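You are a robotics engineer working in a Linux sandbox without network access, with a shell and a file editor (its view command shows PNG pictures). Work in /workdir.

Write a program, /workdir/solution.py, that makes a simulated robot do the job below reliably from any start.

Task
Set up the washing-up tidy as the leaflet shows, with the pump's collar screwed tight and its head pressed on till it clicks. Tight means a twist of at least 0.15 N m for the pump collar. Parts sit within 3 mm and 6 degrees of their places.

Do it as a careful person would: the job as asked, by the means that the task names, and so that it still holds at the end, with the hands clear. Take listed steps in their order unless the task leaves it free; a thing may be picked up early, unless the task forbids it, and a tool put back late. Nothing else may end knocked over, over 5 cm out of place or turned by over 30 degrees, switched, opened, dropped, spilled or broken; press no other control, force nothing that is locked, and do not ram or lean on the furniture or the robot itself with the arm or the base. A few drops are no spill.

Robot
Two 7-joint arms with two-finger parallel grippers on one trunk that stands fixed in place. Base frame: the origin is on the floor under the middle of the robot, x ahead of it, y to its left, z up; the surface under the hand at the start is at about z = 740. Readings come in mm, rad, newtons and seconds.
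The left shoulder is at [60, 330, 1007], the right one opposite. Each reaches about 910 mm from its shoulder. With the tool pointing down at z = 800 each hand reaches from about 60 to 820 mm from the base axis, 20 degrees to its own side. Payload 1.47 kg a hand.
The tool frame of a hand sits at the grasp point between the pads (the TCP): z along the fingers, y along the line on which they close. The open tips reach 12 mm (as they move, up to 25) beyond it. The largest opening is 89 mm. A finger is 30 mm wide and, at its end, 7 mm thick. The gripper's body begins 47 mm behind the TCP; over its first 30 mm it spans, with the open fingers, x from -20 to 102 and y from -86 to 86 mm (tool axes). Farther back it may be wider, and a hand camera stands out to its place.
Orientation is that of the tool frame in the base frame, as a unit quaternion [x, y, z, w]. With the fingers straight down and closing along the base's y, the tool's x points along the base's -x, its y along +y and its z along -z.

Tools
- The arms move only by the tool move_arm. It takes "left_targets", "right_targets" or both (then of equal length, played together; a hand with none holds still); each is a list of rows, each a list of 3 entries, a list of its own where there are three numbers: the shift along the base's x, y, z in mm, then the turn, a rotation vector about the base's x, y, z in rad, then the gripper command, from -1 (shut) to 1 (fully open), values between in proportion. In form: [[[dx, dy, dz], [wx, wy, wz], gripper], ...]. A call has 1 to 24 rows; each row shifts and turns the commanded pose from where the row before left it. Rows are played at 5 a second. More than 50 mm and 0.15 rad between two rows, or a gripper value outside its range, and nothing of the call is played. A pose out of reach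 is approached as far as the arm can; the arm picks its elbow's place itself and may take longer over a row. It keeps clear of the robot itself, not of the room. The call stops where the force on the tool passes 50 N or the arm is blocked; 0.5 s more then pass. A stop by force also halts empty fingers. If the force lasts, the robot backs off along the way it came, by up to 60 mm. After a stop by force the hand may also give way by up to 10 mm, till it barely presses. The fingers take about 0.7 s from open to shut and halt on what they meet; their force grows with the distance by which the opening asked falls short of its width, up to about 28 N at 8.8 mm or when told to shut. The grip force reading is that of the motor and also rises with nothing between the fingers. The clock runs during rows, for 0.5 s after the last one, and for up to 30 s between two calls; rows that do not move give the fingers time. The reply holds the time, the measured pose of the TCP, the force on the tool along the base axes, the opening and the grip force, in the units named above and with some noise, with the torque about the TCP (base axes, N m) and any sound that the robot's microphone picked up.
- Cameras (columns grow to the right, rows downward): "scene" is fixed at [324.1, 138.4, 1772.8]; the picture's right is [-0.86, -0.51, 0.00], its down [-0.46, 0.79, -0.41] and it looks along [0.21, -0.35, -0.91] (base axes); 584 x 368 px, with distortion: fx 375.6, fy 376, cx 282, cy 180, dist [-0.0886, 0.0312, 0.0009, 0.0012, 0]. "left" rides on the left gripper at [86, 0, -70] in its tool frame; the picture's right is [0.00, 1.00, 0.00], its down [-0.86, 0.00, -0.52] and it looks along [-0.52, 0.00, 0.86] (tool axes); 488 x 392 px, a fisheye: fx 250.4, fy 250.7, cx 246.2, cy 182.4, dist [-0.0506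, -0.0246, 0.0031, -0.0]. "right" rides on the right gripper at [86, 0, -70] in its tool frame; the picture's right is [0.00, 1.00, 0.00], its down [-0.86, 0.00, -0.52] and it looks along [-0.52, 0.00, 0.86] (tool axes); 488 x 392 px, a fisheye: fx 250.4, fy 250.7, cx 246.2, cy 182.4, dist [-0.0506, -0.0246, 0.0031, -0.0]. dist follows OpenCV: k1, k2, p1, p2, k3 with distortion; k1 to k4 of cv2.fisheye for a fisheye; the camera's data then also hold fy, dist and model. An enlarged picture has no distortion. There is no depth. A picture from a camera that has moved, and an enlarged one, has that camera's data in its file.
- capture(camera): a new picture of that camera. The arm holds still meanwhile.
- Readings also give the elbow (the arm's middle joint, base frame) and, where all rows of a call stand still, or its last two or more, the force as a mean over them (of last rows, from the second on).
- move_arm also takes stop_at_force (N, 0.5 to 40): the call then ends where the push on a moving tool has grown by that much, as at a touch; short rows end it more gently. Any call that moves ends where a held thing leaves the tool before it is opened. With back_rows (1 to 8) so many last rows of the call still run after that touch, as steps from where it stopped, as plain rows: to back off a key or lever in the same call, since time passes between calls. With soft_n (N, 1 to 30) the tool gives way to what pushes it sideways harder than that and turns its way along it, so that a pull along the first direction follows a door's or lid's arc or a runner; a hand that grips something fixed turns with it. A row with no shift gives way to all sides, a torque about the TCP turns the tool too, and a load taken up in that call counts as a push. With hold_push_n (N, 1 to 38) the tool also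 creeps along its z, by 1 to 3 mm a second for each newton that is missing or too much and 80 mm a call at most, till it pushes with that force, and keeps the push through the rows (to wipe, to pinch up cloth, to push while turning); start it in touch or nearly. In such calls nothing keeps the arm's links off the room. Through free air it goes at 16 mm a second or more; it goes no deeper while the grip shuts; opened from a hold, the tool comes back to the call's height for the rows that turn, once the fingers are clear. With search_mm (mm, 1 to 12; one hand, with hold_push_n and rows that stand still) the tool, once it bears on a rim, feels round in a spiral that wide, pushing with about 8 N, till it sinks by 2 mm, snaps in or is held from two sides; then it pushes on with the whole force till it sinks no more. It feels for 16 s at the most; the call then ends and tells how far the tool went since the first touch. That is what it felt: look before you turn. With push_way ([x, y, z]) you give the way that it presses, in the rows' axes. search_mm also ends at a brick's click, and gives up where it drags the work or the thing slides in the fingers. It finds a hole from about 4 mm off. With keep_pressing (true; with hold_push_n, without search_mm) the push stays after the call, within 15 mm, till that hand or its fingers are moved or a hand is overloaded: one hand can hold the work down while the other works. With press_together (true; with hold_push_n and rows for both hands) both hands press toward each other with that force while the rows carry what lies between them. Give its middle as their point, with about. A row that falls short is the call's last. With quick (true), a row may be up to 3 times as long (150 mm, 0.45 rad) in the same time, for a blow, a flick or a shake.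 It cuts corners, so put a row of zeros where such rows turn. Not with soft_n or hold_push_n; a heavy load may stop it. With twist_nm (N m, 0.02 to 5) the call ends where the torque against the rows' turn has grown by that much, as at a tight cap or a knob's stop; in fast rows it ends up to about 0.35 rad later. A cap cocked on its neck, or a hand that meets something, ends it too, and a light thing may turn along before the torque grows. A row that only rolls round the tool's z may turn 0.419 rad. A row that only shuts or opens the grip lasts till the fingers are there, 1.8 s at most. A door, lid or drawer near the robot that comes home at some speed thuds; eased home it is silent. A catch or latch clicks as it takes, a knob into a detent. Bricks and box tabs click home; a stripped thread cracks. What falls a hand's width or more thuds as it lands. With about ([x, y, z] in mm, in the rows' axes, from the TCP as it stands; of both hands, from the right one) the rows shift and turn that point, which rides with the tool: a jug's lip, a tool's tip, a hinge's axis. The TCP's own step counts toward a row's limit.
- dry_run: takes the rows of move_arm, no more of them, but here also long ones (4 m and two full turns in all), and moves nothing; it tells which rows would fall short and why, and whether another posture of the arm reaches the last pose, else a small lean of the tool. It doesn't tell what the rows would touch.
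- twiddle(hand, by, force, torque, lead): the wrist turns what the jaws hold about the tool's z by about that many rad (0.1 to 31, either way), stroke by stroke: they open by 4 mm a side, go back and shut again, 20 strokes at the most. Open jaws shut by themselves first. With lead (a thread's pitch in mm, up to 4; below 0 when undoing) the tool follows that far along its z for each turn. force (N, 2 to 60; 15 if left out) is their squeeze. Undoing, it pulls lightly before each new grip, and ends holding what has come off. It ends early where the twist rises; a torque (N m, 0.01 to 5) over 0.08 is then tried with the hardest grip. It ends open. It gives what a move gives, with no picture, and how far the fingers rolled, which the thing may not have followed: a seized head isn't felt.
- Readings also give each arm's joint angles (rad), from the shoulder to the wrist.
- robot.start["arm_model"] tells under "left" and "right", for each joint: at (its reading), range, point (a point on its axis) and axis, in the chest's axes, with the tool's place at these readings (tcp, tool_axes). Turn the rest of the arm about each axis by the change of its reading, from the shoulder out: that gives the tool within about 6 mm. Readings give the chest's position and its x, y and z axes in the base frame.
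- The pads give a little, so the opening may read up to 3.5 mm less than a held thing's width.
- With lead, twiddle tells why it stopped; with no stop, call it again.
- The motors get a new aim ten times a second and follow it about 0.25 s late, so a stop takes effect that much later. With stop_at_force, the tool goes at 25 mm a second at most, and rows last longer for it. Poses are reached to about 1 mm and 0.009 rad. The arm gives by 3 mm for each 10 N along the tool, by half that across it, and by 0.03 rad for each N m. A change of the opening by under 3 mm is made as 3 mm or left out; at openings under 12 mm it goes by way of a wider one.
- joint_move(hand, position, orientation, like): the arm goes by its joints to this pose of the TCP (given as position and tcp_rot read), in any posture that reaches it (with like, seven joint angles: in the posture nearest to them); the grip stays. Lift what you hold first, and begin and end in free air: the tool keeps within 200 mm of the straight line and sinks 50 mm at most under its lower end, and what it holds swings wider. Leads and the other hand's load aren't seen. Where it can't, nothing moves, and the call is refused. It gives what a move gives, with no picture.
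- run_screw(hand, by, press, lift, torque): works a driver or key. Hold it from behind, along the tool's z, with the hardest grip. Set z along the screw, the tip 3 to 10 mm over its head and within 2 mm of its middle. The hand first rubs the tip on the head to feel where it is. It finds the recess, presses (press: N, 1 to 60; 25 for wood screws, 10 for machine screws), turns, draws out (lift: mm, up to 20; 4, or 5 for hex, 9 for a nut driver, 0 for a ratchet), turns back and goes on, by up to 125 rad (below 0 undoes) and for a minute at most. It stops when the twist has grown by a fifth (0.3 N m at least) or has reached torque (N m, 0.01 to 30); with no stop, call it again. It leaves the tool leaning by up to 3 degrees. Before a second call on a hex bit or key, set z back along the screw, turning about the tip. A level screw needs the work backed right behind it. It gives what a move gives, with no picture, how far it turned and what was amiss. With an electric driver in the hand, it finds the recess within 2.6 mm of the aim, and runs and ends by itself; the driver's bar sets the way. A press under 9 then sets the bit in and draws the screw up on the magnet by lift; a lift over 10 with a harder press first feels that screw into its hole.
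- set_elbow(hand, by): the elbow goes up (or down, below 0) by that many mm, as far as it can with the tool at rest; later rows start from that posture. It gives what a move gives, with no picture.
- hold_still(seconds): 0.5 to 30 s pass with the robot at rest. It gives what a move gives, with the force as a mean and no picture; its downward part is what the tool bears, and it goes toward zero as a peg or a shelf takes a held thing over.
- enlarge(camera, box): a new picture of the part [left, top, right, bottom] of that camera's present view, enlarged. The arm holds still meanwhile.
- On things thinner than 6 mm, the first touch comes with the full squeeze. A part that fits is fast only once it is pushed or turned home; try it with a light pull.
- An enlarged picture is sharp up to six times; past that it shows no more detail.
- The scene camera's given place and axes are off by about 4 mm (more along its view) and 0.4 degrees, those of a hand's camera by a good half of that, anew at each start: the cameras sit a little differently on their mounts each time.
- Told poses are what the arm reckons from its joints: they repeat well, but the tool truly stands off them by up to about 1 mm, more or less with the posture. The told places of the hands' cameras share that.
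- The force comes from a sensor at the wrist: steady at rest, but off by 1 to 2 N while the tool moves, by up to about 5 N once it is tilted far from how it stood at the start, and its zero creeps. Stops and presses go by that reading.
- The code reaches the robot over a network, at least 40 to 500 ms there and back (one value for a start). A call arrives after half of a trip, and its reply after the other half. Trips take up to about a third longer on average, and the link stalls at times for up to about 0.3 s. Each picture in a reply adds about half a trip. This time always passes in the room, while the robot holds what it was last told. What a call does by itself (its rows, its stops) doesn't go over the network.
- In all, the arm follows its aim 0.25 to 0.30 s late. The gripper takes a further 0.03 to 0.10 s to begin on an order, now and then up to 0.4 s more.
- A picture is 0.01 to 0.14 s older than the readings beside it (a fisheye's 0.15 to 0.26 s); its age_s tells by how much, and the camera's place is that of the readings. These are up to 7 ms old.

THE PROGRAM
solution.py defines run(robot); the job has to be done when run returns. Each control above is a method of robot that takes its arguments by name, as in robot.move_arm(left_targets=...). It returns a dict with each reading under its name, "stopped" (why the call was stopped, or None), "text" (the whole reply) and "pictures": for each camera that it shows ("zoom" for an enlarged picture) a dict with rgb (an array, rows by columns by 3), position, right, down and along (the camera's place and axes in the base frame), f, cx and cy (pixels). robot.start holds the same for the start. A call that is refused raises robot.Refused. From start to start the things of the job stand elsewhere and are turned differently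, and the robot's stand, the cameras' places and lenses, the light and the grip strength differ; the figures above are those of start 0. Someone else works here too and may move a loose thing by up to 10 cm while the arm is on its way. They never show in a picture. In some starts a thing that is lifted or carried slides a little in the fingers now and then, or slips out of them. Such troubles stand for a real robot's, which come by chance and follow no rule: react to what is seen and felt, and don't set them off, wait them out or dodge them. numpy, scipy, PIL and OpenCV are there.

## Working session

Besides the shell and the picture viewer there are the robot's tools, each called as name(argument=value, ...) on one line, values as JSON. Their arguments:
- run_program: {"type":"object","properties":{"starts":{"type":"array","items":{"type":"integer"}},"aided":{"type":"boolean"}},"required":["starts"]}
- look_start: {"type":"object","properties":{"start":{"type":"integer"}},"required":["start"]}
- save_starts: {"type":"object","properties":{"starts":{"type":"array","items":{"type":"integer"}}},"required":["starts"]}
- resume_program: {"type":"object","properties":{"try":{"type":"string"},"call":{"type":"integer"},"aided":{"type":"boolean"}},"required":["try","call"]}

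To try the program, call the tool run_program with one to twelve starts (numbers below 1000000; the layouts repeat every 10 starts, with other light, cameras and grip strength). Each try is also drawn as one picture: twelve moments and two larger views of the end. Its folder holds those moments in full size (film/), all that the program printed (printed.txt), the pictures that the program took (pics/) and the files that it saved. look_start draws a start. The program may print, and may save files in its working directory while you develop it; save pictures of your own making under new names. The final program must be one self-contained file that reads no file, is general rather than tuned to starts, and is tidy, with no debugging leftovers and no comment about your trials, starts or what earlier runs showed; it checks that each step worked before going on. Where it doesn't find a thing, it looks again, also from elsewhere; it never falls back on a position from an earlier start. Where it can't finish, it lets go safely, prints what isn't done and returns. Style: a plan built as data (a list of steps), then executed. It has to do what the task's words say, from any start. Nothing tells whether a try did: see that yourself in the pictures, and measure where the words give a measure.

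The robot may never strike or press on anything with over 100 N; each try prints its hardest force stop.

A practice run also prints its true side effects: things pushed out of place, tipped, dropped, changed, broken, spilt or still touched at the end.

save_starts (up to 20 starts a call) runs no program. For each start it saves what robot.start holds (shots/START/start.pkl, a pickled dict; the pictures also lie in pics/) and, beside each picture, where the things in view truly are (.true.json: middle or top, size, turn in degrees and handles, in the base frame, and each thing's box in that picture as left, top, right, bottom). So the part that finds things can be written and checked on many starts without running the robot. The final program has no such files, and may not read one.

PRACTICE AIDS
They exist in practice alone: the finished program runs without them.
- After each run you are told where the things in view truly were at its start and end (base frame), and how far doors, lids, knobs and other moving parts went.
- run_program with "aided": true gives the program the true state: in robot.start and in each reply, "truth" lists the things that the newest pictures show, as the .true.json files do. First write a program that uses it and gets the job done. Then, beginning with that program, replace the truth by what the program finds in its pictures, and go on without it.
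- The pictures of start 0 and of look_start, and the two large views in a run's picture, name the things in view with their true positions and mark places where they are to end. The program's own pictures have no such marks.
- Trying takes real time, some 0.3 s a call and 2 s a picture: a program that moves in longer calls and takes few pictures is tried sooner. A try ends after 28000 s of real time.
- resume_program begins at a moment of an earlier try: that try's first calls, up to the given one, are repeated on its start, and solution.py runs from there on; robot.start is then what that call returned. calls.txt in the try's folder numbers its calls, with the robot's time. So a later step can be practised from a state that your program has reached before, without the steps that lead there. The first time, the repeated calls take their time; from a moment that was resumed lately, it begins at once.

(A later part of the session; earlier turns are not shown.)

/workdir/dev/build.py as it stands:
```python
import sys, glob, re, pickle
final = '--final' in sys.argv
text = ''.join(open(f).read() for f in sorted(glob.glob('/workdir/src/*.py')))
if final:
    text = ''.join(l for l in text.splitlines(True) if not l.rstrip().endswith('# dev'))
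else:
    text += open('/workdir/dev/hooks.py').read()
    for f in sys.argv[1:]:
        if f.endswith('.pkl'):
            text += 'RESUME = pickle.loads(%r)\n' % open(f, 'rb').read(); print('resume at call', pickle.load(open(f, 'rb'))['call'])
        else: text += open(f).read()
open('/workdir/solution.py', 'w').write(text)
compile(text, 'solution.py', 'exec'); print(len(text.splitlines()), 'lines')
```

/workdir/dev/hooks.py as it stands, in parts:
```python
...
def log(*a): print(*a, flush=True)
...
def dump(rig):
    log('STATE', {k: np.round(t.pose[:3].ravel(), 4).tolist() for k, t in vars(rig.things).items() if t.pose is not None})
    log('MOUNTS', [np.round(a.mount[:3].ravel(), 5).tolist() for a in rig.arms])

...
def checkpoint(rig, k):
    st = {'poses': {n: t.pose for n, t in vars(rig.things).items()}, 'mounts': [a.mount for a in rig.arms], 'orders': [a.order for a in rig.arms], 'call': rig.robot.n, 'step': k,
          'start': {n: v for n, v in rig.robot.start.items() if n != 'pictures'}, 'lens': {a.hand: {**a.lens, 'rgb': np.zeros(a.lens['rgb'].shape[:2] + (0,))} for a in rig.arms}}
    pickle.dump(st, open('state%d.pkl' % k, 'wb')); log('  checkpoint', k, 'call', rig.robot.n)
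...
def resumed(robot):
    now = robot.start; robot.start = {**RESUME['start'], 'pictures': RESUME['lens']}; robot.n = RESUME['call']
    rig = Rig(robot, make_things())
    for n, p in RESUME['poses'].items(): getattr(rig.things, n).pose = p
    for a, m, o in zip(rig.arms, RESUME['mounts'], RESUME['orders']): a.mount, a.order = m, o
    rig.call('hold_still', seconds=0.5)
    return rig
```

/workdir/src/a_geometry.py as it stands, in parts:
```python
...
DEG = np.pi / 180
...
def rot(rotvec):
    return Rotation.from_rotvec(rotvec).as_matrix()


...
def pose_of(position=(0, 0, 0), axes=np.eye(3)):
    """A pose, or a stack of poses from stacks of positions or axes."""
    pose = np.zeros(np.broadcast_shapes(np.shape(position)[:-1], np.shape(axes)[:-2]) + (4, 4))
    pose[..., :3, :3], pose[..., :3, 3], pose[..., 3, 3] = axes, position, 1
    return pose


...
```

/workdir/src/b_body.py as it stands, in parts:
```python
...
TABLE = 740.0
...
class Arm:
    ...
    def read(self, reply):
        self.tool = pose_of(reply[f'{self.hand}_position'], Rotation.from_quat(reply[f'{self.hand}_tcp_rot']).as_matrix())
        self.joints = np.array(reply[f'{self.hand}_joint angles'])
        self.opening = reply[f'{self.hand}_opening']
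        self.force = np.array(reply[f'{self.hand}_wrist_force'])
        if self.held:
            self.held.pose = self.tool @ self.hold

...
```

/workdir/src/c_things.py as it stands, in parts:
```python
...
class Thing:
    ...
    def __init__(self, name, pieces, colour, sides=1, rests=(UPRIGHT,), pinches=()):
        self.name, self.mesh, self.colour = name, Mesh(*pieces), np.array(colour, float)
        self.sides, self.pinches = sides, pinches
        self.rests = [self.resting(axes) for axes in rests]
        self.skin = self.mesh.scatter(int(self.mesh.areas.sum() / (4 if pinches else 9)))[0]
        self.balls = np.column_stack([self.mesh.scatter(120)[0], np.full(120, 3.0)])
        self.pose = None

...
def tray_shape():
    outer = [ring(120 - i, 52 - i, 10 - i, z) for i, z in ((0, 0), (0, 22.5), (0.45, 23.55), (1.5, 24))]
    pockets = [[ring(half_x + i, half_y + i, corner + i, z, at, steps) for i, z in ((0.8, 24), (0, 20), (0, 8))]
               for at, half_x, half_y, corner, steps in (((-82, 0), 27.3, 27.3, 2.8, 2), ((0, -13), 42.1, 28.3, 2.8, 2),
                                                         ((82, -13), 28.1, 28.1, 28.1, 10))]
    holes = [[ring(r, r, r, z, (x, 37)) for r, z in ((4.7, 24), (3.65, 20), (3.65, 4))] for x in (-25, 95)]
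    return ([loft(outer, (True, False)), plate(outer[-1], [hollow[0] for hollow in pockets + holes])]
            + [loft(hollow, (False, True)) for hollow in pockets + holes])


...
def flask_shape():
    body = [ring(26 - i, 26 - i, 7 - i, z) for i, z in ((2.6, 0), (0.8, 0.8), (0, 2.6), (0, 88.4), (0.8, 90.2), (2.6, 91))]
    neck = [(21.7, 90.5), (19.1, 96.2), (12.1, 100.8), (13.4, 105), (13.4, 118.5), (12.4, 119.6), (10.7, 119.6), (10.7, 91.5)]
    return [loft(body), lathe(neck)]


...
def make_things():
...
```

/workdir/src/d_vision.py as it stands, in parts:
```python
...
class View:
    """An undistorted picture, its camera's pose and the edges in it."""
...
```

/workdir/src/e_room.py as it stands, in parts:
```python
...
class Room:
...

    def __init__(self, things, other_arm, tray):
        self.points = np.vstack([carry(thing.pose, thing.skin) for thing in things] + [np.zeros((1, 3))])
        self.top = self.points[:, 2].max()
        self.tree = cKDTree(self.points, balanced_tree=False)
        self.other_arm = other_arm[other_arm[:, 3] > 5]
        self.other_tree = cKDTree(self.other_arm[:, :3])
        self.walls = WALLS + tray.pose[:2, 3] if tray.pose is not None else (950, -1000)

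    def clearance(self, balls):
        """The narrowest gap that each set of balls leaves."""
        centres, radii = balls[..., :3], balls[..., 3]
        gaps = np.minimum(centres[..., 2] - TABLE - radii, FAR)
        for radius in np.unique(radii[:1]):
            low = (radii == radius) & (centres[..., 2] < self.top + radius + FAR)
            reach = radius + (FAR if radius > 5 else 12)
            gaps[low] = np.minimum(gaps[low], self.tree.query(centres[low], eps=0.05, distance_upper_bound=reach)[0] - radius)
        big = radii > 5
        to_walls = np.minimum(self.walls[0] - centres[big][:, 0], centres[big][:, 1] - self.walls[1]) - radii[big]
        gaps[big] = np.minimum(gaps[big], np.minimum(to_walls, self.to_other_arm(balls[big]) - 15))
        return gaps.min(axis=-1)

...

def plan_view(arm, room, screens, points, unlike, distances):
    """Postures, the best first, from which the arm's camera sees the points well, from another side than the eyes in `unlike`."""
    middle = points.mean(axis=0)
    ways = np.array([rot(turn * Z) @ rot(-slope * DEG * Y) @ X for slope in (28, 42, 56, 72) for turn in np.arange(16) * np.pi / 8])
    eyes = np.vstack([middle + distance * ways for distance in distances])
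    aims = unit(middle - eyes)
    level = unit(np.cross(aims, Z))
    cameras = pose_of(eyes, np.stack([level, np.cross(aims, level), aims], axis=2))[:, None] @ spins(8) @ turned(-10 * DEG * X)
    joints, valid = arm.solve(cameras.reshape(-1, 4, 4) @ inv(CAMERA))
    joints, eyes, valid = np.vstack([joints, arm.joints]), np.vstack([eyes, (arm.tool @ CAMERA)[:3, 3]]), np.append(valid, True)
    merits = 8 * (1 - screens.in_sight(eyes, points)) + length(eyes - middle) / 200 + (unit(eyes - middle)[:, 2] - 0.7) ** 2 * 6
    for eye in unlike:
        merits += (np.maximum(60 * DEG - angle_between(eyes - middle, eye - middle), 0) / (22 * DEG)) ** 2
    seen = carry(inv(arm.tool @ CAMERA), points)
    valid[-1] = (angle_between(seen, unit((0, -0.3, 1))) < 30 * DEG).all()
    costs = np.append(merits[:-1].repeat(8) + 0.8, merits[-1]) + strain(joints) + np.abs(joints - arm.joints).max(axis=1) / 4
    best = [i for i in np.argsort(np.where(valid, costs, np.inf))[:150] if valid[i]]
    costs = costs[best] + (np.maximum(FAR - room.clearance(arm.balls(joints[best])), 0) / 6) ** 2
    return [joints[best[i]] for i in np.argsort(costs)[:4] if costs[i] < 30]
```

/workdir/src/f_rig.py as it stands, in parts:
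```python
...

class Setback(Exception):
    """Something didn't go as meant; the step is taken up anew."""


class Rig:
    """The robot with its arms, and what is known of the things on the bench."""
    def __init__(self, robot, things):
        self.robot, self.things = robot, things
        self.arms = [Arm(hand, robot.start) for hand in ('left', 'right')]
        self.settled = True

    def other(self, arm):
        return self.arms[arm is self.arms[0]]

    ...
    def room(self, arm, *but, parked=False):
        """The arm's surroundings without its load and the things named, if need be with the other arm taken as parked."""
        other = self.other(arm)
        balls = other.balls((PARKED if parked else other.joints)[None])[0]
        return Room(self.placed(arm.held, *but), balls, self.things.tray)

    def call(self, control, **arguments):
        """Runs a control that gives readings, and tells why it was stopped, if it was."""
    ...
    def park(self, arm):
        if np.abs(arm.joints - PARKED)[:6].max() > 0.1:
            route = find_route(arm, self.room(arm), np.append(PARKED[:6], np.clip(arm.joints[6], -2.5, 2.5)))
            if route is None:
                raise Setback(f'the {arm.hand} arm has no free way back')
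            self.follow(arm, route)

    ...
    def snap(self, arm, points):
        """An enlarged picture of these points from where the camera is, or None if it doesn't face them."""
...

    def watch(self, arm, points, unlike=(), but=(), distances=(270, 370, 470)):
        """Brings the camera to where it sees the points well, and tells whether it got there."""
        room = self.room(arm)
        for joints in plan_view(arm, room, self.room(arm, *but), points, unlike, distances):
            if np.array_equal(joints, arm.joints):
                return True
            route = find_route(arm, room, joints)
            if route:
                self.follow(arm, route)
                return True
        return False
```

```bash
cd /workdir && sed 's/: the force on the tool changed.*got//' runs/012_start1/printed.txt | cut -c1-330 | head -50
```

```text
  move pump head left cost 18.3 w 7 flaw 6.0 final False | tilt 33 az 26 cam -84 -> tilt 33 az -152 cam 98 at [516. 257. 750.] up [0. 0. 1.]
   [0] pump head at [669.8  11.8 749.5] tilt 0.4 yaw 87.6 score 0.73 [0.69 0.79] share [1. 1.] moved 1.6
   gripped 7.1 of 6.6 off [-0.3  0.6 -0.8] force [ 0.  -0.2 -0.4]
   [1] pump head at [666.9  15.3 772.9] tilt 7.2 yaw 84.4 score 0.51 [0.64 0.43] share [0.6  0.78] moved 3.2
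  move pump head left cost 9.8 w 7 flaw 6.0 final False | tilt 34 az 25 cam -85 -> tilt 33 az 155 cam 56 at [528. 252. 750.] up [0. 0. 1.]
   lowered to [-0.8 -0.4 10.4 -0.2 -0.1  0.1] force [-0.4 -0.7 -0.3]
   lowered to [0.9 0.2 3.  0.2 0.1 0.1] force [-0.3 -0.5  0. ]
   ! move_arm stopped in row 8 (left hand) []
   bears at [-0.3 -0.3 -1.7 -0.2 -0.1 -0.4] force [-0.3 -0.4  0.6]
  move pump head left cost 0.7 w 24 flaw 0.7 final True | tilt 0 az -55 cam 30 -> tilt 0 az 0 cam 74 at [559.  93. 901.] up [0. 0. 1.]
   posture [ 0.7  -0.12  0.13  2.42 -0.47 -0.05  1.01] got [ 0.62 -0.13  0.22  2.44 -0.34 -0.06  0.9 ]
   [2] pump head at [529.8 254.9 751.8] tilt 0.3 yaw -136.3 score 0.87 [0.84 0.91] share [0.78 1.  ] moved 4.9
   gripped 23.7 of 23.5 off [-0.1 -0.1  0.3] force [ 0.  -0.2  0.1]
   [3] pump head at [530.3 254.3 775.9] tilt 0.3 yaw -137.5 score 0.84 [0.83 0.88] share [0.83 0.8 ] moved 0.5
  move pump head left cost 0.0 w 24 flaw 0.7 final True | tilt 0 az 48 cam 29 -> tilt 0 az 50 cam 75 at [559.  93. 901.] up [0. 0. 1.]
   [4] pump head at [559.7  92.9 924.2] tilt 0.5 yaw -90.6 score 0.83 [0.85 0.84] share [0.68 0.83] moved 0.4
   [5] pump barrel at [561.2  91.9 775.4] tilt 0.4 yaw 76.4 score 0.65 [0.7  0.66] share [0.26 0.3 ] moved 2.0
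   miss [  0.8  -1.4 -22.8  -0.1   0.5  -0.2]
   lowered to [ 0.5  0.1 15.8 -0.1  0.1  0.2] force [ 0.1 -0.3 -0.5]
   ! move_arm stopped in row 5 (left hand) []
   bears at [ 0.5 -0.  11.1 -0.   0.   0.3] force [-0.6 -0.2  1.8]
   ! move_arm stopped in row 19 (left hand) []
t: 614.8 | left_position: [560.2, 91.4, 947.0] | left_wrist_force: [0.6, -0.4, 0.8] | left_torque: [0.05, -0.01, 0.0] | left_opening: 23.7 | left_grasp_force: 28.3 | left joints allow a turn about the tool's z of: [5.411, -1.396] | stopped in row 19 (left hand)
[0.6 0.3 8.1]
t: 620.1 | left_position: [560.4, 91.0, 945.9] | left_wrist_force: [-2.3, 1.6, 13.4] | left_torque: [0.08, 0.09, 0.0] | left_opening: 23.7 | left_grasp_force: 27.9 | left joints allow a turn about the tool's z of: [5.411, -1.396]
[ 0.8 -0.1  7. ]
t: 625.4 | left_position: [562.4, 90.7, 941.7] | left_wrist_force: [-4.6, 3.5, 23.5] | left_torque: [0.18, 0.18, -0.01] | left_opening: 23.7 | left_grasp_force: 28.1 | left joints allow a turn about the tool's z of: [5.411, -1.396] | heard: snap
[ 2.8 -0.4  2.8]
t: 630.7 | left_position: [562.8, 89.6, 931.0] | left_wrist_force: [-4.5, 2.6, 24.7] | left_torque: [0.15, 0.14, 0.01] | left_opening: 23.2 | left_grasp_force: 27.9 | left joints allow a turn about the tool's z of: [5.411, -1.396]
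[ 3.2 -1.5 -7.9]
   [6] pump head at [562.2  90.2 903.9] tilt 1.3 yaw -92.3 score 0.82 [0.84 0.82] share [0.71 1.  ] moved 10.3
   [7] pump barrel at [562.9  89.3 776.6] tilt 0.3 yaw 76.3 score 0.48 [0.51 0.53] share [0.24 0.12] moved 3.3
   seated miss [ 0.  -1.3 -1.3 -0.8  1.1  1.5]
  checkpoint 8 call 315
  move cloth rail right cost 0.4 w 6 flaw 0.0 final True | tilt 15 az 0 cam 90 -> tilt 15 az -1 cam 89 at [596. -26. 753.] up [0. 0. 1.]
   [8] cloth rail at [704.4   2.4 755.1] tilt 0.7 yaw -90.1 score 0.64 [0.8 0.5] share [0.75 0.7 ] moved 2.2
   gripped 6.0 of 6.0 off [-0.4 -0.3 -0.2] force [ 0.2 -0.5  0.2]
   [9] cloth rail at [704.    0.8 810.2] tilt 0.6 yaw -90.8 score 0.67 [0.76 0.58] share [0.87 0.61] moved 1.7
  move cloth rail right cost 0.2 w 6 flaw 0.0 final True | tilt 16 az 1 cam 90 -> tilt 15 az 0 cam 90 at [596. -26. 753.] up [0. 0. 1.]
   [10] cloth rail at [595.9 -26.4 780.7] tilt 0.4 yaw -90.6 score 0.70 [0.8 0.6] share [0.89 0.59] moved 0.9
   [11] tray at [562.   10.4 750. ] tilt 0.2 yaw -90.9 score 0.61 [0.62 0.65] share [0.32 0.42] moved 2.9
   miss [  2.6   1.2 -26.9   0.1  -0.3  -0.2]
   lowered to [ 0.4 -0.5 21.7  0.1  0.1  0.2] force [ 0.2 -0.6 -0.7]
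   lowered to [0.2 0.2 5.8 0.  0.  0.1] force [-0.2 -0.5  2.8]
   ! move_arm stopped in row 5 (right hand) []
   bears at [ 0.1  0.2  5.7  0.1 -0.1  0.2] force [ 0.1 -0.4  0.6]
   ! move_arm stopped in row 15 (right hand) []
t: 700.0 | right_position: [594.6, -24.4, 910.6] | right_wrist_force: [0.4, -0.1, 1.0] | right_torque: [0.06, 0.0, 0.01] | right_opening: 6.0 | right_grasp_force: 27.0 | right joints allow a turn about the tool's z of: [4.538, -2.443] | stopped in row 15 (right hand)
[0.2 0.2 5.7]
   [12] cloth rail at [599.  -24.1 759.7] tilt 0.5 yaw -90.7 score 0.74 [0.81 0.7 ] share [0.91 0.84] moved 0.8
```

```bash
cd /workdir
python3 - <<'E'
s=open('/workdir/src/c_things.py').read()
s=s.replace("((0.8, 24), (0, 20), (0, 8))","((0.8, 24), (0, 20), (0, 9))").replace("(3.65, 20), (3.65, 4))","(3.65, 20), (3.65, 9))").replace("(13.4, 118.5), (12.4, 119.6), (10.7, 119.6)","(13.4, 118.8), (12.4, 119.9), (10.7, 119.9)")
open('/workdir/src/c_things.py','w').write(s)
s=open('/workdir/src/e_room.py').read()
s=s.replace("def __init__(self, things, other_arm, tray):\n","def __init__(self, things, other_arm, tray, floor):\n        self.floor = floor\n").replace("centres[..., 2] - TABLE - radii","centres[..., 2] - self.floor - radii").replace("(950, -1000)","(950, -520)")
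s=s.replace("points, unlike, distances):","points, unlike, distances, steepness):").replace("(28, 42, 56, 72)","(28, 42, 56, 70, 82)").replace("[:, 2] - 0.7) ** 2 * 6","[:, 2] - steepness) ** 2 * 12")
open('/workdir/src/e_room.py','w').write(s)
s=open('/workdir/src/f_rig.py').read()
s=s.replace("balls, self.things.tray)","balls, self.things.tray, self.floor)").replace("        self.settled = True\n","        self.floor = UNSEEN     # the hands stay above this\n        self.settled = True\n")
s=s.replace("distances=(270, 370, 470)):","distances=(270, 370, 470), steepness=0.72):").replace("points, unlike, distances):","points, unlike, distances, steepness):")
s=s.replace('''class Setback(''','''UNSEEN = TABLE + 250       # till the bench has been looked over, things are taken to stand this high


class Setback(''')
open('/workdir/src/f_rig.py','w').write(s)
s=open('/workdir/dev/hooks.py').read()
s=s.replace("    rig.call('hold_still', seconds=0.5)\n","    rig.floor = TABLE; rig.call('hold_still', seconds=0.5)\n")
open('/workdir/dev/hooks.py','w').write(s)
E
cat > dev/x2.py <<'E'
def patch(centre, half):
    return np.array([(centre[0] + a * half, centre[1] + b * half, TABLE + 20) for a, b in itertools.product((-1, 0, 1), repeat=2)])
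def run(robot):
    rig=Rig(robot,make_things()); D=[]; T={}
    V0=View.__init__
    def init(s,p,a,b): V0(s,p,a,b); s.pic=p; s.allballs=b
    View.__init__=init
    def keep(tag,v):
        if v is not None: D.append(dict(tag=tag,hand=v.arm.hand,pic=v.pic,balls=v.allballs.astype('f4'))); log(tag,v.arm.hand,np.round(v.eye),v.f,v.arm.joints,rig.reply['t'])
        return v
    for arm in rig.arms: rig.park(arm)
    for arm in rig.arms:
        c=(640,0.35*arm.pivots[0,1])
        rig.watch(arm,patch(c,100),distances=(520,600),steepness=0.9); keep('wide',rig.snap(arm,patch(c,330))); rig.park(arm)
    for t in robot.start['truth']: T[t['name']]=t
    c=T.get('tidy tray',T['tidy parts board'])['centre']
    rig.things.tray.pose=pose_of([c[0],c[1],750],rot(-90*DEG*Z))
    eyes={}
    for rnd in range(2):
        for dy,dx in ((-280,-70),(-280,220),(0,220),(0,-70),(290,-70),(290,220)):
            p=np.add(c[:2],(dx,dy)); arm=min(rig.arms,key=lambda a: abs(a.pivots[0,1]-p[1]))
            if rnd and dy==0: arm=rig.other(arm)
            if np.abs(rig.other(arm).tool[1,3]-p[1])<330: rig.park(rig.other(arm))
            if rig.watch(arm,patch(p,80),eyes.get((dx,dy),[]),[rig.things.tray],(400,470),0.95):
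                v=keep('tile%d'%rnd,rig.snap(arm,patch(p,165)))
                if v: eyes[dx,dy]=[v.eye]
    pickle.dump((D,T),open('data.pkl','wb'))
E
python3 dev/build.py dev/x2.py
```

```text
1297 lines
```

run_program(starts=[0,4], aided=true)

```text
start 0: the program crashed; ended at 0 s after 0 calls; force stops 0; side effects: none; picture: runs/013_start0/film.png
truly, at the start (base frame, mm): sponge cradle middle [460.0, -304.0, 771.0], turned 124.0 degrees; brush dish middle [616.0, -305.0, 763.0], turned -90.0 degrees; palm brush middle [766.0, -261.0, 773.0], turned -93.0 degrees; square flask middle [546.0, 151.0, 810.0], turned -166.0 degrees; pump barrel middle [651.0, 95.0, 823.0], turned -90.0 degrees; cloth rail middle [704.0, -100.0, 823.0], turned -90.0 degrees; pump collar middle [803.0, -93.0, 749.0], turned -58.0 degrees; pump head middle [748.0, 75.0, 751.0], turned -24.0 degrees; tidy tray middle [561.0, -90.0, 762.0], turned -90.0 degrees; tidy parts board middle [586.0, -90.0, 767.0], turned -90.0 degrees
truly, at the end (base frame, mm): sponge cradle middle [460.0, -304.0, 771.0], turned 124.0 degrees; brush dish middle [616.0, -305.0, 763.0], turned -90.0 degrees; palm brush middle [766.0, -261.0, 773.0], turned -93.0 degrees; square flask middle [546.0, 151.0, 810.0], turned -166.0 degrees; pump barrel middle [651.0, 95.0, 823.0], turned -90.0 degrees; cloth rail middle [704.0, -100.0, 823.0], turned -90.0 degrees; pump collar middle [803.0, -93.0, 749.0], turned -58.0 degrees; pump head middle [748.0, 75.0, 751.0], turned -24.0 degrees; tidy tray middle [561.0, -90.0, 762.0], turned -90.0 degrees; tidy parts board middle [586.0, -90.0, 767.0], turned -90.0 degrees
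Traceback (most recent call last):
  File "solution.py", line 1281, in run
    for arm in rig.arms: rig.park(arm)
                         ~~~~~~~~^^^^^
  File "solution.py", line 970, in park
    raise Setback(f'the {arm.hand} arm has no free way back')
<run_path>.Setback: the left arm has no free way back

start 4: the program crashed; ended at 0 s after 0 calls; force stops 0; side effects: none; picture: runs/013_start4/film.png
truly, at the start (base frame, mm): sponge cradle middle [538.0, -250.0, 771.0], turned -18.0 degrees; brush dish middle [773.0, 35.0, 753.0], turned 82.0 degrees; palm brush middle [645.0, -180.0, 786.0], turned -32.0 degrees; square flask middle [575.0, 270.0, 810.0], turned -65.0 degrees; pump barrel middle [651.0, 195.0, 823.0], turned -90.0 degrees; cloth rail middle [704.0, 0.0, 823.0], turned -90.0 degrees; pump collar middle [736.0, 138.0, 754.0], turned -104.0 degrees; pump head middle [657.0, 104.0, 761.0], turned -4.0 degrees; tidy tray middle [561.0, 10.0, 762.0], turned -90.0 degrees; tidy parts board middle [586.0, 10.0, 767.0], turned -90.0 degrees
truly, at the end (base frame, mm): sponge cradle middle [538.0, -250.0, 771.0], turned -18.0 degrees; brush dish middle [773.0, 35.0, 753.0], turned 82.0 degrees; palm brush middle [645.0, -180.0, 786.0], turned -32.0 degrees; square flask middle [575.0, 270.0, 810.0], turned -65.0 degrees; pump barrel middle [651.0, 195.0, 823.0], turned -90.0 degrees; cloth rail middle [704.0, 0.0, 823.0], turned -90.0 degrees; pump collar middle [736.0, 138.0, 754.0], turned -104.0 degrees; pump head middle [657.0, 104.0, 761.0], turned -4.0 degrees; tidy tray middle [561.0, 10.0, 762.0], turned -90.0 degrees; tidy parts board middle [586.0, 10.0, 767.0], turned -90.0 degrees
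Traceback (most recent call last):
  File "solution.py", line 1281, in run
    for arm in rig.arms: rig.park(arm)
                         ~~~~~~~~^^^^^
  File "solution.py", line 970, in park
    raise Setback(f'the {arm.hand} arm has no free way back')
<run_path>.Setback: the left arm has no free way back
```

```bash
cd /workdir; ls -la . src dev runs; wc -l src/*.py dev/*.py
```

```text
.:
total 128
drwxr-xr-x  8 agent agent  4096 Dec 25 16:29 .
drwxr-xr-x 22 root  root   4096 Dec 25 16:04 ..
drwxr-xr-x  2 agent agent  4096 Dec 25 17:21 dev
-rw-r--r--  1 agent agent   457 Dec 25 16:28 mounts.pkl
drwxr-xr-x  2 agent agent  4096 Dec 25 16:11 pics
drwxr-xr-x 16 agent agent  4096 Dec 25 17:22 runs
drwxr-xr-x 22 agent agent  4096 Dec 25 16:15 shots
-rw-r--r--  1 agent agent 67626 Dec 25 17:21 solution.py
drwxr-xr-x  2 agent agent  4096 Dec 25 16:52 src
drwxr-xr-x  3 agent agent  4096 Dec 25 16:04 start0
-rw-r--r--  1 agent agent  1830 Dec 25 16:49 t1.py
-rw-r--r--  1 agent agent  1006 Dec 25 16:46 t2.py
-rw-r--r--  1 agent agent   495 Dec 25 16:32 t3.py
-rw-r--r--  1 agent agent   809 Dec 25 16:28 t4.py
-rw-r--r--  1 agent agent  1417 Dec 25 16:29 t5.py

dev:
total 44
drwxr-xr-x 2 agent agent 4096 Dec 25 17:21 .
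drwxr-xr-x 8 agent agent 4096 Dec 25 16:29 ..
-rw-r--r-- 1 agent agent 2275 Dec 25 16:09 base.py
-rw-r--r-- 1 agent agent  644 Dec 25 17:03 build.py
-rw-r--r-- 1 agent agent 3736 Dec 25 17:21 hooks.py
-rw-r--r-- 1 agent agent 4012 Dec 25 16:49 measure.py
-rw-r--r-- 1 agent agent  575 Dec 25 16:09 mont.py
-rw-r--r-- 1 agent agent 1371 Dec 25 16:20 rect.py
-rw-r--r-- 1 agent agent 3602 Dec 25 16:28 shapes.py
-rw-r--r-- 1 agent agent  836 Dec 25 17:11 x1.py
-rw-r--r-- 1 agent agent 1524 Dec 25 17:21 x2.py

runs:
total 64
drwxr-xr-x 16 agent agent 4096 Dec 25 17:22 .
drwxr-xr-x  8 agent agent 4096 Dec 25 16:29 ..
drwxr-xr-x  4 agent agent 4096 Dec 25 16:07 002_start0
drwxr-xr-x  4 agent agent 4096 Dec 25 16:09 003_start1
drwxr-xr-x  4 agent agent 4096 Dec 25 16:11 004_start1
drwxr-xr-x  4 agent agent 4096 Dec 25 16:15 006_start0
drwxr-xr-x  4 agent agent 4096 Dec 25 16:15 006_start2
drwxr-xr-x  4 agent agent 4096 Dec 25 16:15 006_start8
drwxr-xr-x  4 agent agent 4096 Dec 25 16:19 007_start1
drwxr-xr-x  4 agent agent 4096 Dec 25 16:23 008_start1
drwxr-xr-x  5 agent agent 4096 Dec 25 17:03 009_start1
drwxr-xr-x  5 agent agent 4096 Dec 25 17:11 010_start1
drwxr-xr-x  5 agent agent 4096 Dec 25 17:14 011_start1
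drwxr-xr-x  5 agent agent 4096 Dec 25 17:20 012_start1
drwxr-xr-x  4 agent agent 4096 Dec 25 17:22 013_start0
drwxr-xr-x  4 agent agent 4096 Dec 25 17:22 013_start4

src:
total 76
drwxr-xr-x 2 agent agent  4096 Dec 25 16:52 .
drwxr-xr-x 8 agent agent  4096 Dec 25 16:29 ..
-rw-r--r-- 1 agent agent  7047 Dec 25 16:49 a_geometry.py
-rw-r--r-- 1 agent agent  7713 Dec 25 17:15 b_body.py
-rw-r--r-- 1 agent agent  8138 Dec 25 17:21 c_things.py
-rw-r--r-- 1 agent agent 11929 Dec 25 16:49 d_vision.py
-rw-r--r-- 1 agent agent 12202 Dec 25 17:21 e_room.py
-rw-r--r-- 1 agent agent  6745 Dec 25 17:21 f_rig.py
-rw-r--r-- 1 agent agent  2713 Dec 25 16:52 g_sight.py
-rw-r--r-- 1 agent agent  5879 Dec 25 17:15 h_job.py
  177 src/a_geometry.py
  136 src/b_body.py
  143 src/c_things.py
  216 src/d_vision.py
  208 src/e_room.py
  134 src/f_rig.py
   65 src/g_sight.py
  132 src/h_job.py
   39 dev/base.py
   13 dev/build.py
   59 dev/hooks.py
   55 dev/measure.py
   12 dev/mont.py
   19 dev/rect.py
   46 dev/shapes.py
   13 dev/x1.py
   27 dev/x2.py
 1494 total
```

```bash
cd /workdir; cat src/a_geometry.py src/b_body.py
```

```text
"""Sets up the washing-up tidy as its leaflet shows.

The parts are found and measured by fitting their shapes to the pictures of the hand cameras.
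Grips and paths are chosen with a model of the arms and of the things on the bench.
Lengths are in mm and angles in rad; a pose is a 4 x 4 matrix.
"""
import itertools
from dataclasses import dataclass
from functools import cached_property, lru_cache
from types import SimpleNamespace

import cv2
import numpy as np
from scipy.spatial import Delaunay, cKDTree
from scipy.spatial.transform import Rotation

X, Y, Z = np.eye(3)
DEG = np.pi / 180


# ---------------------------------------------------------------- poses

def length(v):
    return np.linalg.norm(v, axis=-1)


def unit(v):
    return np.asarray(v, float) / np.maximum(length(v), 1e-9)[..., None]


def rot(rotvec):
    return Rotation.from_rotvec(rotvec).as_matrix()


def rotvec_of(matrix):
    return Rotation.from_matrix(matrix).as_rotvec()


def pose_of(position=(0, 0, 0), axes=np.eye(3)):
    """A pose, or a stack of poses from stacks of positions or axes."""
    pose = np.zeros(np.broadcast_shapes(np.shape(position)[:-1], np.shape(axes)[:-2]) + (4, 4))
    pose[..., :3, :3], pose[..., :3, 3], pose[..., 3, 3] = axes, position, 1
    return pose


def turned(rotvec):
    return pose_of(axes=rot(rotvec))


def inv(pose):
    return np.linalg.inv(pose)


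def carry(pose, points):
    """Points given in the frame `pose`, in its parent frame; for a stack of poses, a stack of them."""
    origin = pose[:3, 3] if pose.ndim == 2 else pose[..., None, :3, 3]
    return np.asarray(points) @ pose[..., :3, :3].swapaxes(-1, -2) + origin


def shifted(pose, shift):
    return pose_of(shift) @ pose


def backed(tool, by):
    """The tool's pose drawn back along its fingers."""
    return tool @ pose_of(np.multiply.outer(by, -Z))


def spins(count):
    """Turns about z, evenly spread round the circle."""
    return turned(np.outer(np.arange(count) * 2 * np.pi / count, Z))


def twisted(pose, twist, pivot):
    """The pose turned by twist[3:] about `pivot` and shifted by twist[:3]."""
    return pose_of(pivot + twist[:3]) @ turned(twist[3:]) @ pose_of(-pivot) @ pose


def angle_between(a, b):
    return np.arccos(np.clip((unit(a) * unit(b)).sum(axis=-1), -1, 1))


def turn_onto(a, b):
    """The shortest rotation vector that turns direction a into direction b."""
    return unit(np.cross(a, b)) * angle_between(a, b)


def heading(direction):
    return np.arctan2(direction[..., 1], direction[..., 0])


def wrapped(angle, period=2 * np.pi):
    return (angle + period / 2) % period - period / 2


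# ---------------------------------------------------------------- meshes

class Mesh:
    """Triangles, with the edges that can show in a picture."""

    def __init__(self, *pieces):
        starts = np.cumsum([0] + [len(points) for points, _ in pieces])
        self.points = np.vstack([points for points, _ in pieces])
        faces = np.vstack([faces + start for (_, faces), start in zip(pieces, starts)])
        _, first, same = np.unique(np.round(self.points, 3) + 0.0, axis=0, return_index=True, return_inverse=True)
        faces = first[same.ravel()][faces]
        corners = self.points[faces]
        normals = np.cross(corners[:, 1] - corners[:, 0], corners[:, 2] - corners[:, 0])
        areas = np.linalg.norm(normals, axis=1) / 2
        self.faces, self.normals, self.areas = faces[areas > 1e-6], unit(normals[areas > 1e-6]), areas[areas > 1e-6]
        sides = np.sort(self.faces[:, [0, 1, 1, 2, 2, 0]].reshape(-1, 2), axis=1)
        order = np.lexsort(sides.T)
        pairs = np.flatnonzero((sides[order[:-1]] == sides[order[1:]]).all(axis=1))
        self.edges = sides[order[pairs]]
        self.beside = np.stack([order[pairs], order[pairs + 1]], axis=1) // 3
        self.creased = (self.normals[self.beside[:, 0]] * self.normals[self.beside[:, 1]]).sum(axis=1) < np.cos(52 * DEG)
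        self.middle = (self.points.min(axis=0) + self.points.max(axis=0)) / 2
        self.radius = np.linalg.norm(self.points - self.middle, axis=1).max()

    def scatter(self, count):
        """Points spread evenly over the surface, and the normals there."""
        chance = np.random.default_rng(0)
        which = np.searchsorted(np.cumsum(self.areas) / self.areas.sum(), (np.arange(count) + 0.5) / count)
        shares = chance.dirichlet(np.ones(3), count)
        return np.einsum('nk,nkj->nj', shares, self.points[self.faces[which]]), self.normals[which]


def loft(rings, capped=(True, True)):
    """A skin over closed rings of equally many points, which run anticlockwise about the way it grows."""
    rings = np.array(rings, float)
    if capped[0]:
        rings = np.concatenate([np.broadcast_to(rings[0].mean(axis=0), rings[:1].shape), rings])
    if capped[1]:
        rings = np.concatenate([rings, np.broadcast_to(rings[-1].mean(axis=0), rings[:1].shape)])
    index = np.arange(rings.shape[0] * rings.shape[1]).reshape(rings.shape[:2])
    beside = np.roll(index, -1, axis=1)
    faces = np.stack([index[:-1], beside[:-1], beside[1:], index[:-1], beside[1:], index[1:]], axis=-1)
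    return rings.reshape(-1, 3), faces.reshape(-1, 3)


def ring(half_x, half_y, corner, z, at=(0, 0), steps=4):
    """A rectangle with round corners; a circle where all three sizes agree."""
    angles = (np.arange(4)[:, None] + np.linspace(0, 1, steps + 1)) * np.pi / 2
    signs = np.array([[1, 1], [-1, 1], [-1, -1], [1, -1]])[:, None]
    flat = signs * [half_x - corner, half_y - corner] + corner * np.stack([np.cos(angles), np.sin(angles)], axis=-1)
    return np.column_stack([flat.reshape(-1, 2) + at, np.full(4 * (steps + 1), z)])


def lathe(profile, steps=10):
    """A round body from (radius, height) pairs, listed from the bottom outward and up."""
    return loft([ring(r, r, r, z, steps=steps) for r, z in profile])


def block(low, high):
    (x, y, _), (half_x, half_y, _) = np.add(low, high) / 2, np.subtract(high, low) / 2
    return loft([ring(half_x, half_y, 0, z, (x, y), 1) for z in (low[2], high[2])])


def tube(path, radius):
    """A round bar along (x, z) points."""
    path = np.array([(x, 0, z) for x, z in path], float)
    legs = unit(np.diff(path, axis=0))
    ways = unit(np.vstack([legs[:1], legs[:-1] + legs[1:], legs[-1:]]))
    circle = ring(radius, radius, radius, 0)
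    return loft([point + circle[:, :1] * np.cross(Y, way) + circle[:, 1:2] * Y for point, way in zip(path, ways)])


def plate(outline, holes):
    """A level face inside one ring, with holes."""
    def dense(loop):
        ends = np.roll(loop, -1, axis=0)
        return np.vstack([np.linspace(a, b, int(np.linalg.norm(b - a) // 12) + 1, endpoint=False) for a, b in zip(loop, ends)])
    loops = [dense(loop) for loop in [outline] + holes]
    points = np.vstack(loops)
    owner = np.repeat(np.arange(len(loops)), [len(loop) for loop in loops])
    faces = Delaunay(points[:, :2]).simplices
    return points, faces[(owner[faces] != owner[faces[:, :1]]).any(axis=1) | (owner[faces[:, 0]] == 0)]


# ---------------------------------------------------------------- the robot's body

TABLE = 740.0
WIDE_OPEN = 88.8
CAMERA = pose_of((85.8, 0, -70.3), np.column_stack([Y, unit((-0.8559, 0, -0.5172)), unit((-0.5172, 0, 0.8559))]))
PARKED = np.array([0.0, -0.55, 0.0, 2.15, 0.0, 1.45, -2.5])
LOWEST = np.array([-1.7, -1.3, -0.9, 0.58, -2.2, -1.4, -2.88])     # joint ranges, with room to spare
HIGHEST = np.array([1.7, 1.7, 0.9, 2.8, 2.2, 2.4, 2.88])


def tip_length(opening):
    """How far the finger tips reach beyond the TCP."""
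    return np.sqrt(55 ** 2 - (opening / 2 - 8.9) ** 2) - 30


def ball_block(low, high, radius):
    """Balls (x, y, z, radius) that fill a box."""
    spans = [np.linspace(a + radius, b - radius, int(np.ceil((b - a) / (1.4 * radius) - 0.42))) if b - a > 2 * radius
             else [(a + b) / 2] for a, b in zip(low, high)]
    return np.array([(*centre, radius) for centre in itertools.product(*spans)])


def ball_row(start, end, radius):
    count = int(np.ceil(length(np.subtract(end, start)) / (0.8 * radius))) + 1
    return np.column_stack([np.linspace(start, end, count), np.full(count, radius)])


@lru_cache(None)
def hand_balls(opening):
    """Balls that cover a gripper with its camera, in the tool's frame."""
    pad, tip = opening / 2, tip_length(opening)
    knuckle = (0, np.interp(opening, (0, 44, 89), (38, 58, 73)), np.interp(opening, (0, 44, 89), (-39, -52, -68)))
    finger = np.vstack([ball_block((-16, pad, tip - 44), (16, pad + 6.5, tip), 3.25),
                        ball_block((-9, pad, tip - 52), (9, pad + 14, tip - 7), 7),
                        ball_row((0, pad + 14, tip - 56), knuckle, 16)])
    return np.vstack([finger, finger * [1, -1, 1, 1],
                      ball_block((-24, -56, -90), (24, 56, -45), 20), ball_block((-42, -56, -155), (42, 56, -70), 28),
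                      ball_block((68, -16, -101), (112, 16, -54), 16), ball_row((80, 0, -92), (37, 0, -120), 16),
                      ball_block((-61, -30, -128), (-29, 30, -72), 16), ball_row((0, 0, -150), (0, 0, -250), 50)])


class Arm:
    """One arm: its kinematics, its last readings and what it holds."""

    def __init__(self, hand, start):
        model = start['arm_model'][hand]
        chest = pose_of(start['chest position'], np.transpose(start['chest axes']))
        self.hand, self.lens = hand, start['pictures'][hand]
        self.zero = np.array(model['at'])
        self.pivots, self.axes = carry(chest, model['point']), unit(model['axis']) @ chest[:3, :3].T
        self.zero_tool = chest @ pose_of(model['tcp'], rot(rotvec_of(np.transpose(model['tool_axes']))))
        shoulder, _, upper, elbow, wrist = self.pivots[:5]
        forearm = self.axes[4] * (self.axes[4] @ (elbow - wrist))
        outward = self.axes * np.sign(shoulder[1])
        bulge = wrist + 80 * outward[5]
        self.limbs = {1: ball_row(shoulder - 60 * outward[1], upper, 75),
                      3: np.vstack([ball_row(elbow - 40 * outward[3], elbow + 60 * outward[3], 65),
                                    ball_row(wrist + forearm, wrist + 0.6 * forearm, 60)]),
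                      4: np.vstack([ball_row(wrist + 0.55 * forearm, bulge + 0.25 * forearm, 52),
                                    ball_row(bulge + 0.25 * forearm, bulge, 48)]),
                      5: np.vstack([ball_row(bulge, wrist - 25 * outward[5], 50), ball_row(wrist, backed(self.zero_tool, 250)[:3, 3], 52)])}
        self.mount = np.eye(4)      # where the camera truly sits, in the frame of its told pose
        self.order = 1.0            # the gripper's standing command
        self.held = None            # the thing in the fingers
        self.hold = None            # its pose in the tool's frame
        self.grip = None            # the grip with which it was taken
        self.read(start)

    def read(self, reply):
        self.tool = pose_of(reply[f'{self.hand}_position'], Rotation.from_quat(reply[f'{self.hand}_tcp_rot']).as_matrix())
        self.joints = np.array(reply[f'{self.hand}_joint angles'])
        self.opening = reply[f'{self.hand}_opening']
        self.force = np.array(reply[f'{self.hand}_wrist_force'])
        if self.held:
            self.held.pose = self.tool @ self.hold

    def links(self, joints):
        """For each row of joint angles, how each link has moved from the model's posture."""
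        turns = rot(((joints - self.zero)[..., None] * self.axes).reshape(-1, 3)).reshape(-1, 7, 3, 3)
        links = pose_of(self.pivots - (turns @ self.pivots[..., None])[..., 0], turns)
        for i in range(1, 7):
            links[:, i] = links[:, i - 1] @ links[:, i]
        return links

    def tools(self, joints):
        return self.links(joints)[:, 6] @ self.zero_tool

    def solve(self, targets, seeds=None):
        """Joint angles with the elbow up for a stack of tool poses, and which of them are in reach."""
        joints = np.array(np.broadcast_to(PARKED if seeds is None else seeds, (len(targets), 7)))
        if seeds is None:
            joints[:, 0] = self.axes[0, 2] * heading(backed(targets, 250)[:, :3, 3] - self.pivots[0])
        for damping in np.geomspace(60, 3, 18 if seeds is None else 10):
            links = self.links(joints)
            tools = links[:, 6] @ self.zero_tool
            axes = (links[:, :6, :3, :3] @ self.axes[:6, :, None])[..., 0]
            pivots = (links[:, :6, :3, :3] @ self.pivots[:6, :, None])[..., 0] + links[:, :6, :3, 3]
            effects = np.concatenate([np.cross(axes, tools[:, None, :3, 3] - pivots),
                                      200 * np.cross(axes, tools[:, None, :3, 2])], axis=2)
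            misses = np.hstack([(targets - tools)[:, :3, 3], 200 * (targets - tools)[:, :3, 2]])
            pull = (damping * np.array([0, 0, 0.9, 0, 0.25, 0])) ** 2
            steps = np.linalg.solve(effects @ effects.swapaxes(1, 2) + np.diag(pull + damping ** 2),
                                    effects @ misses[..., None] - (pull * joints[:, :6])[..., None])[..., 0]
            steps /= np.maximum(np.abs(steps).max(axis=1, keepdims=True) / 0.5, 1)
            joints[:, :6] = np.clip(joints[:, :6] + steps, LOWEST[:6], HIGHEST[:6])
        left = inv(self.tools(joints)) @ targets
        joints[:, 6] += heading(left[:, :3, 0]) * np.sign(self.axes[6] @ self.zero_tool[:3, 2])
        if seeds is None:
            joints[:, 6] = wrapped(joints[:, 6])
        return joints, (length(left[:, :3, 3]) < 1.5) & (length(left[:, :2, 2]) < 0.01) & (np.abs(joints[:, 6]) < HIGHEST[6])

    def limb_balls(self, joints):
        links = self.links(joints)
        return np.concatenate([moved_balls(links[:, link], balls) for link, balls in self.limbs.items()], axis=1)

    def balls(self, joints, loaded=True):
        """Balls that cover the arm, its hand and its load in each of these postures."""
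        balls = hand_balls(round(self.opening))
        if self.held and loaded:
            balls = np.vstack([balls, moved_balls(self.hold, self.held.balls)])
        return np.concatenate([self.limb_balls(joints), moved_balls(self.tools(joints), balls)], axis=1)


def moved_balls(poses, balls):
    centres = carry(poses, balls[:, :3])
    return np.concatenate([centres, np.broadcast_to(balls[:, 3:], centres.shape[:-1] + (1,))], axis=-1)


def strain(joints):
    """How awkward postures are: a swung elbow, a stretched or folded arm, a straight wrist, a joint near its end."""
    _, _, swing, elbow, twist, wrist, roll = np.abs(joints).T
    excesses = [swing / 0.45, twist / 1.6, (1.0 - elbow) / 0.4, (elbow - 2.45) / 0.25,
                (0.45 - wrist) / 0.35, (wrist - 2.0) / 0.3, (roll - 2.55) / 0.35]
    return sum(np.maximum(excess, 0) ** 2 for excess in excesses)
```

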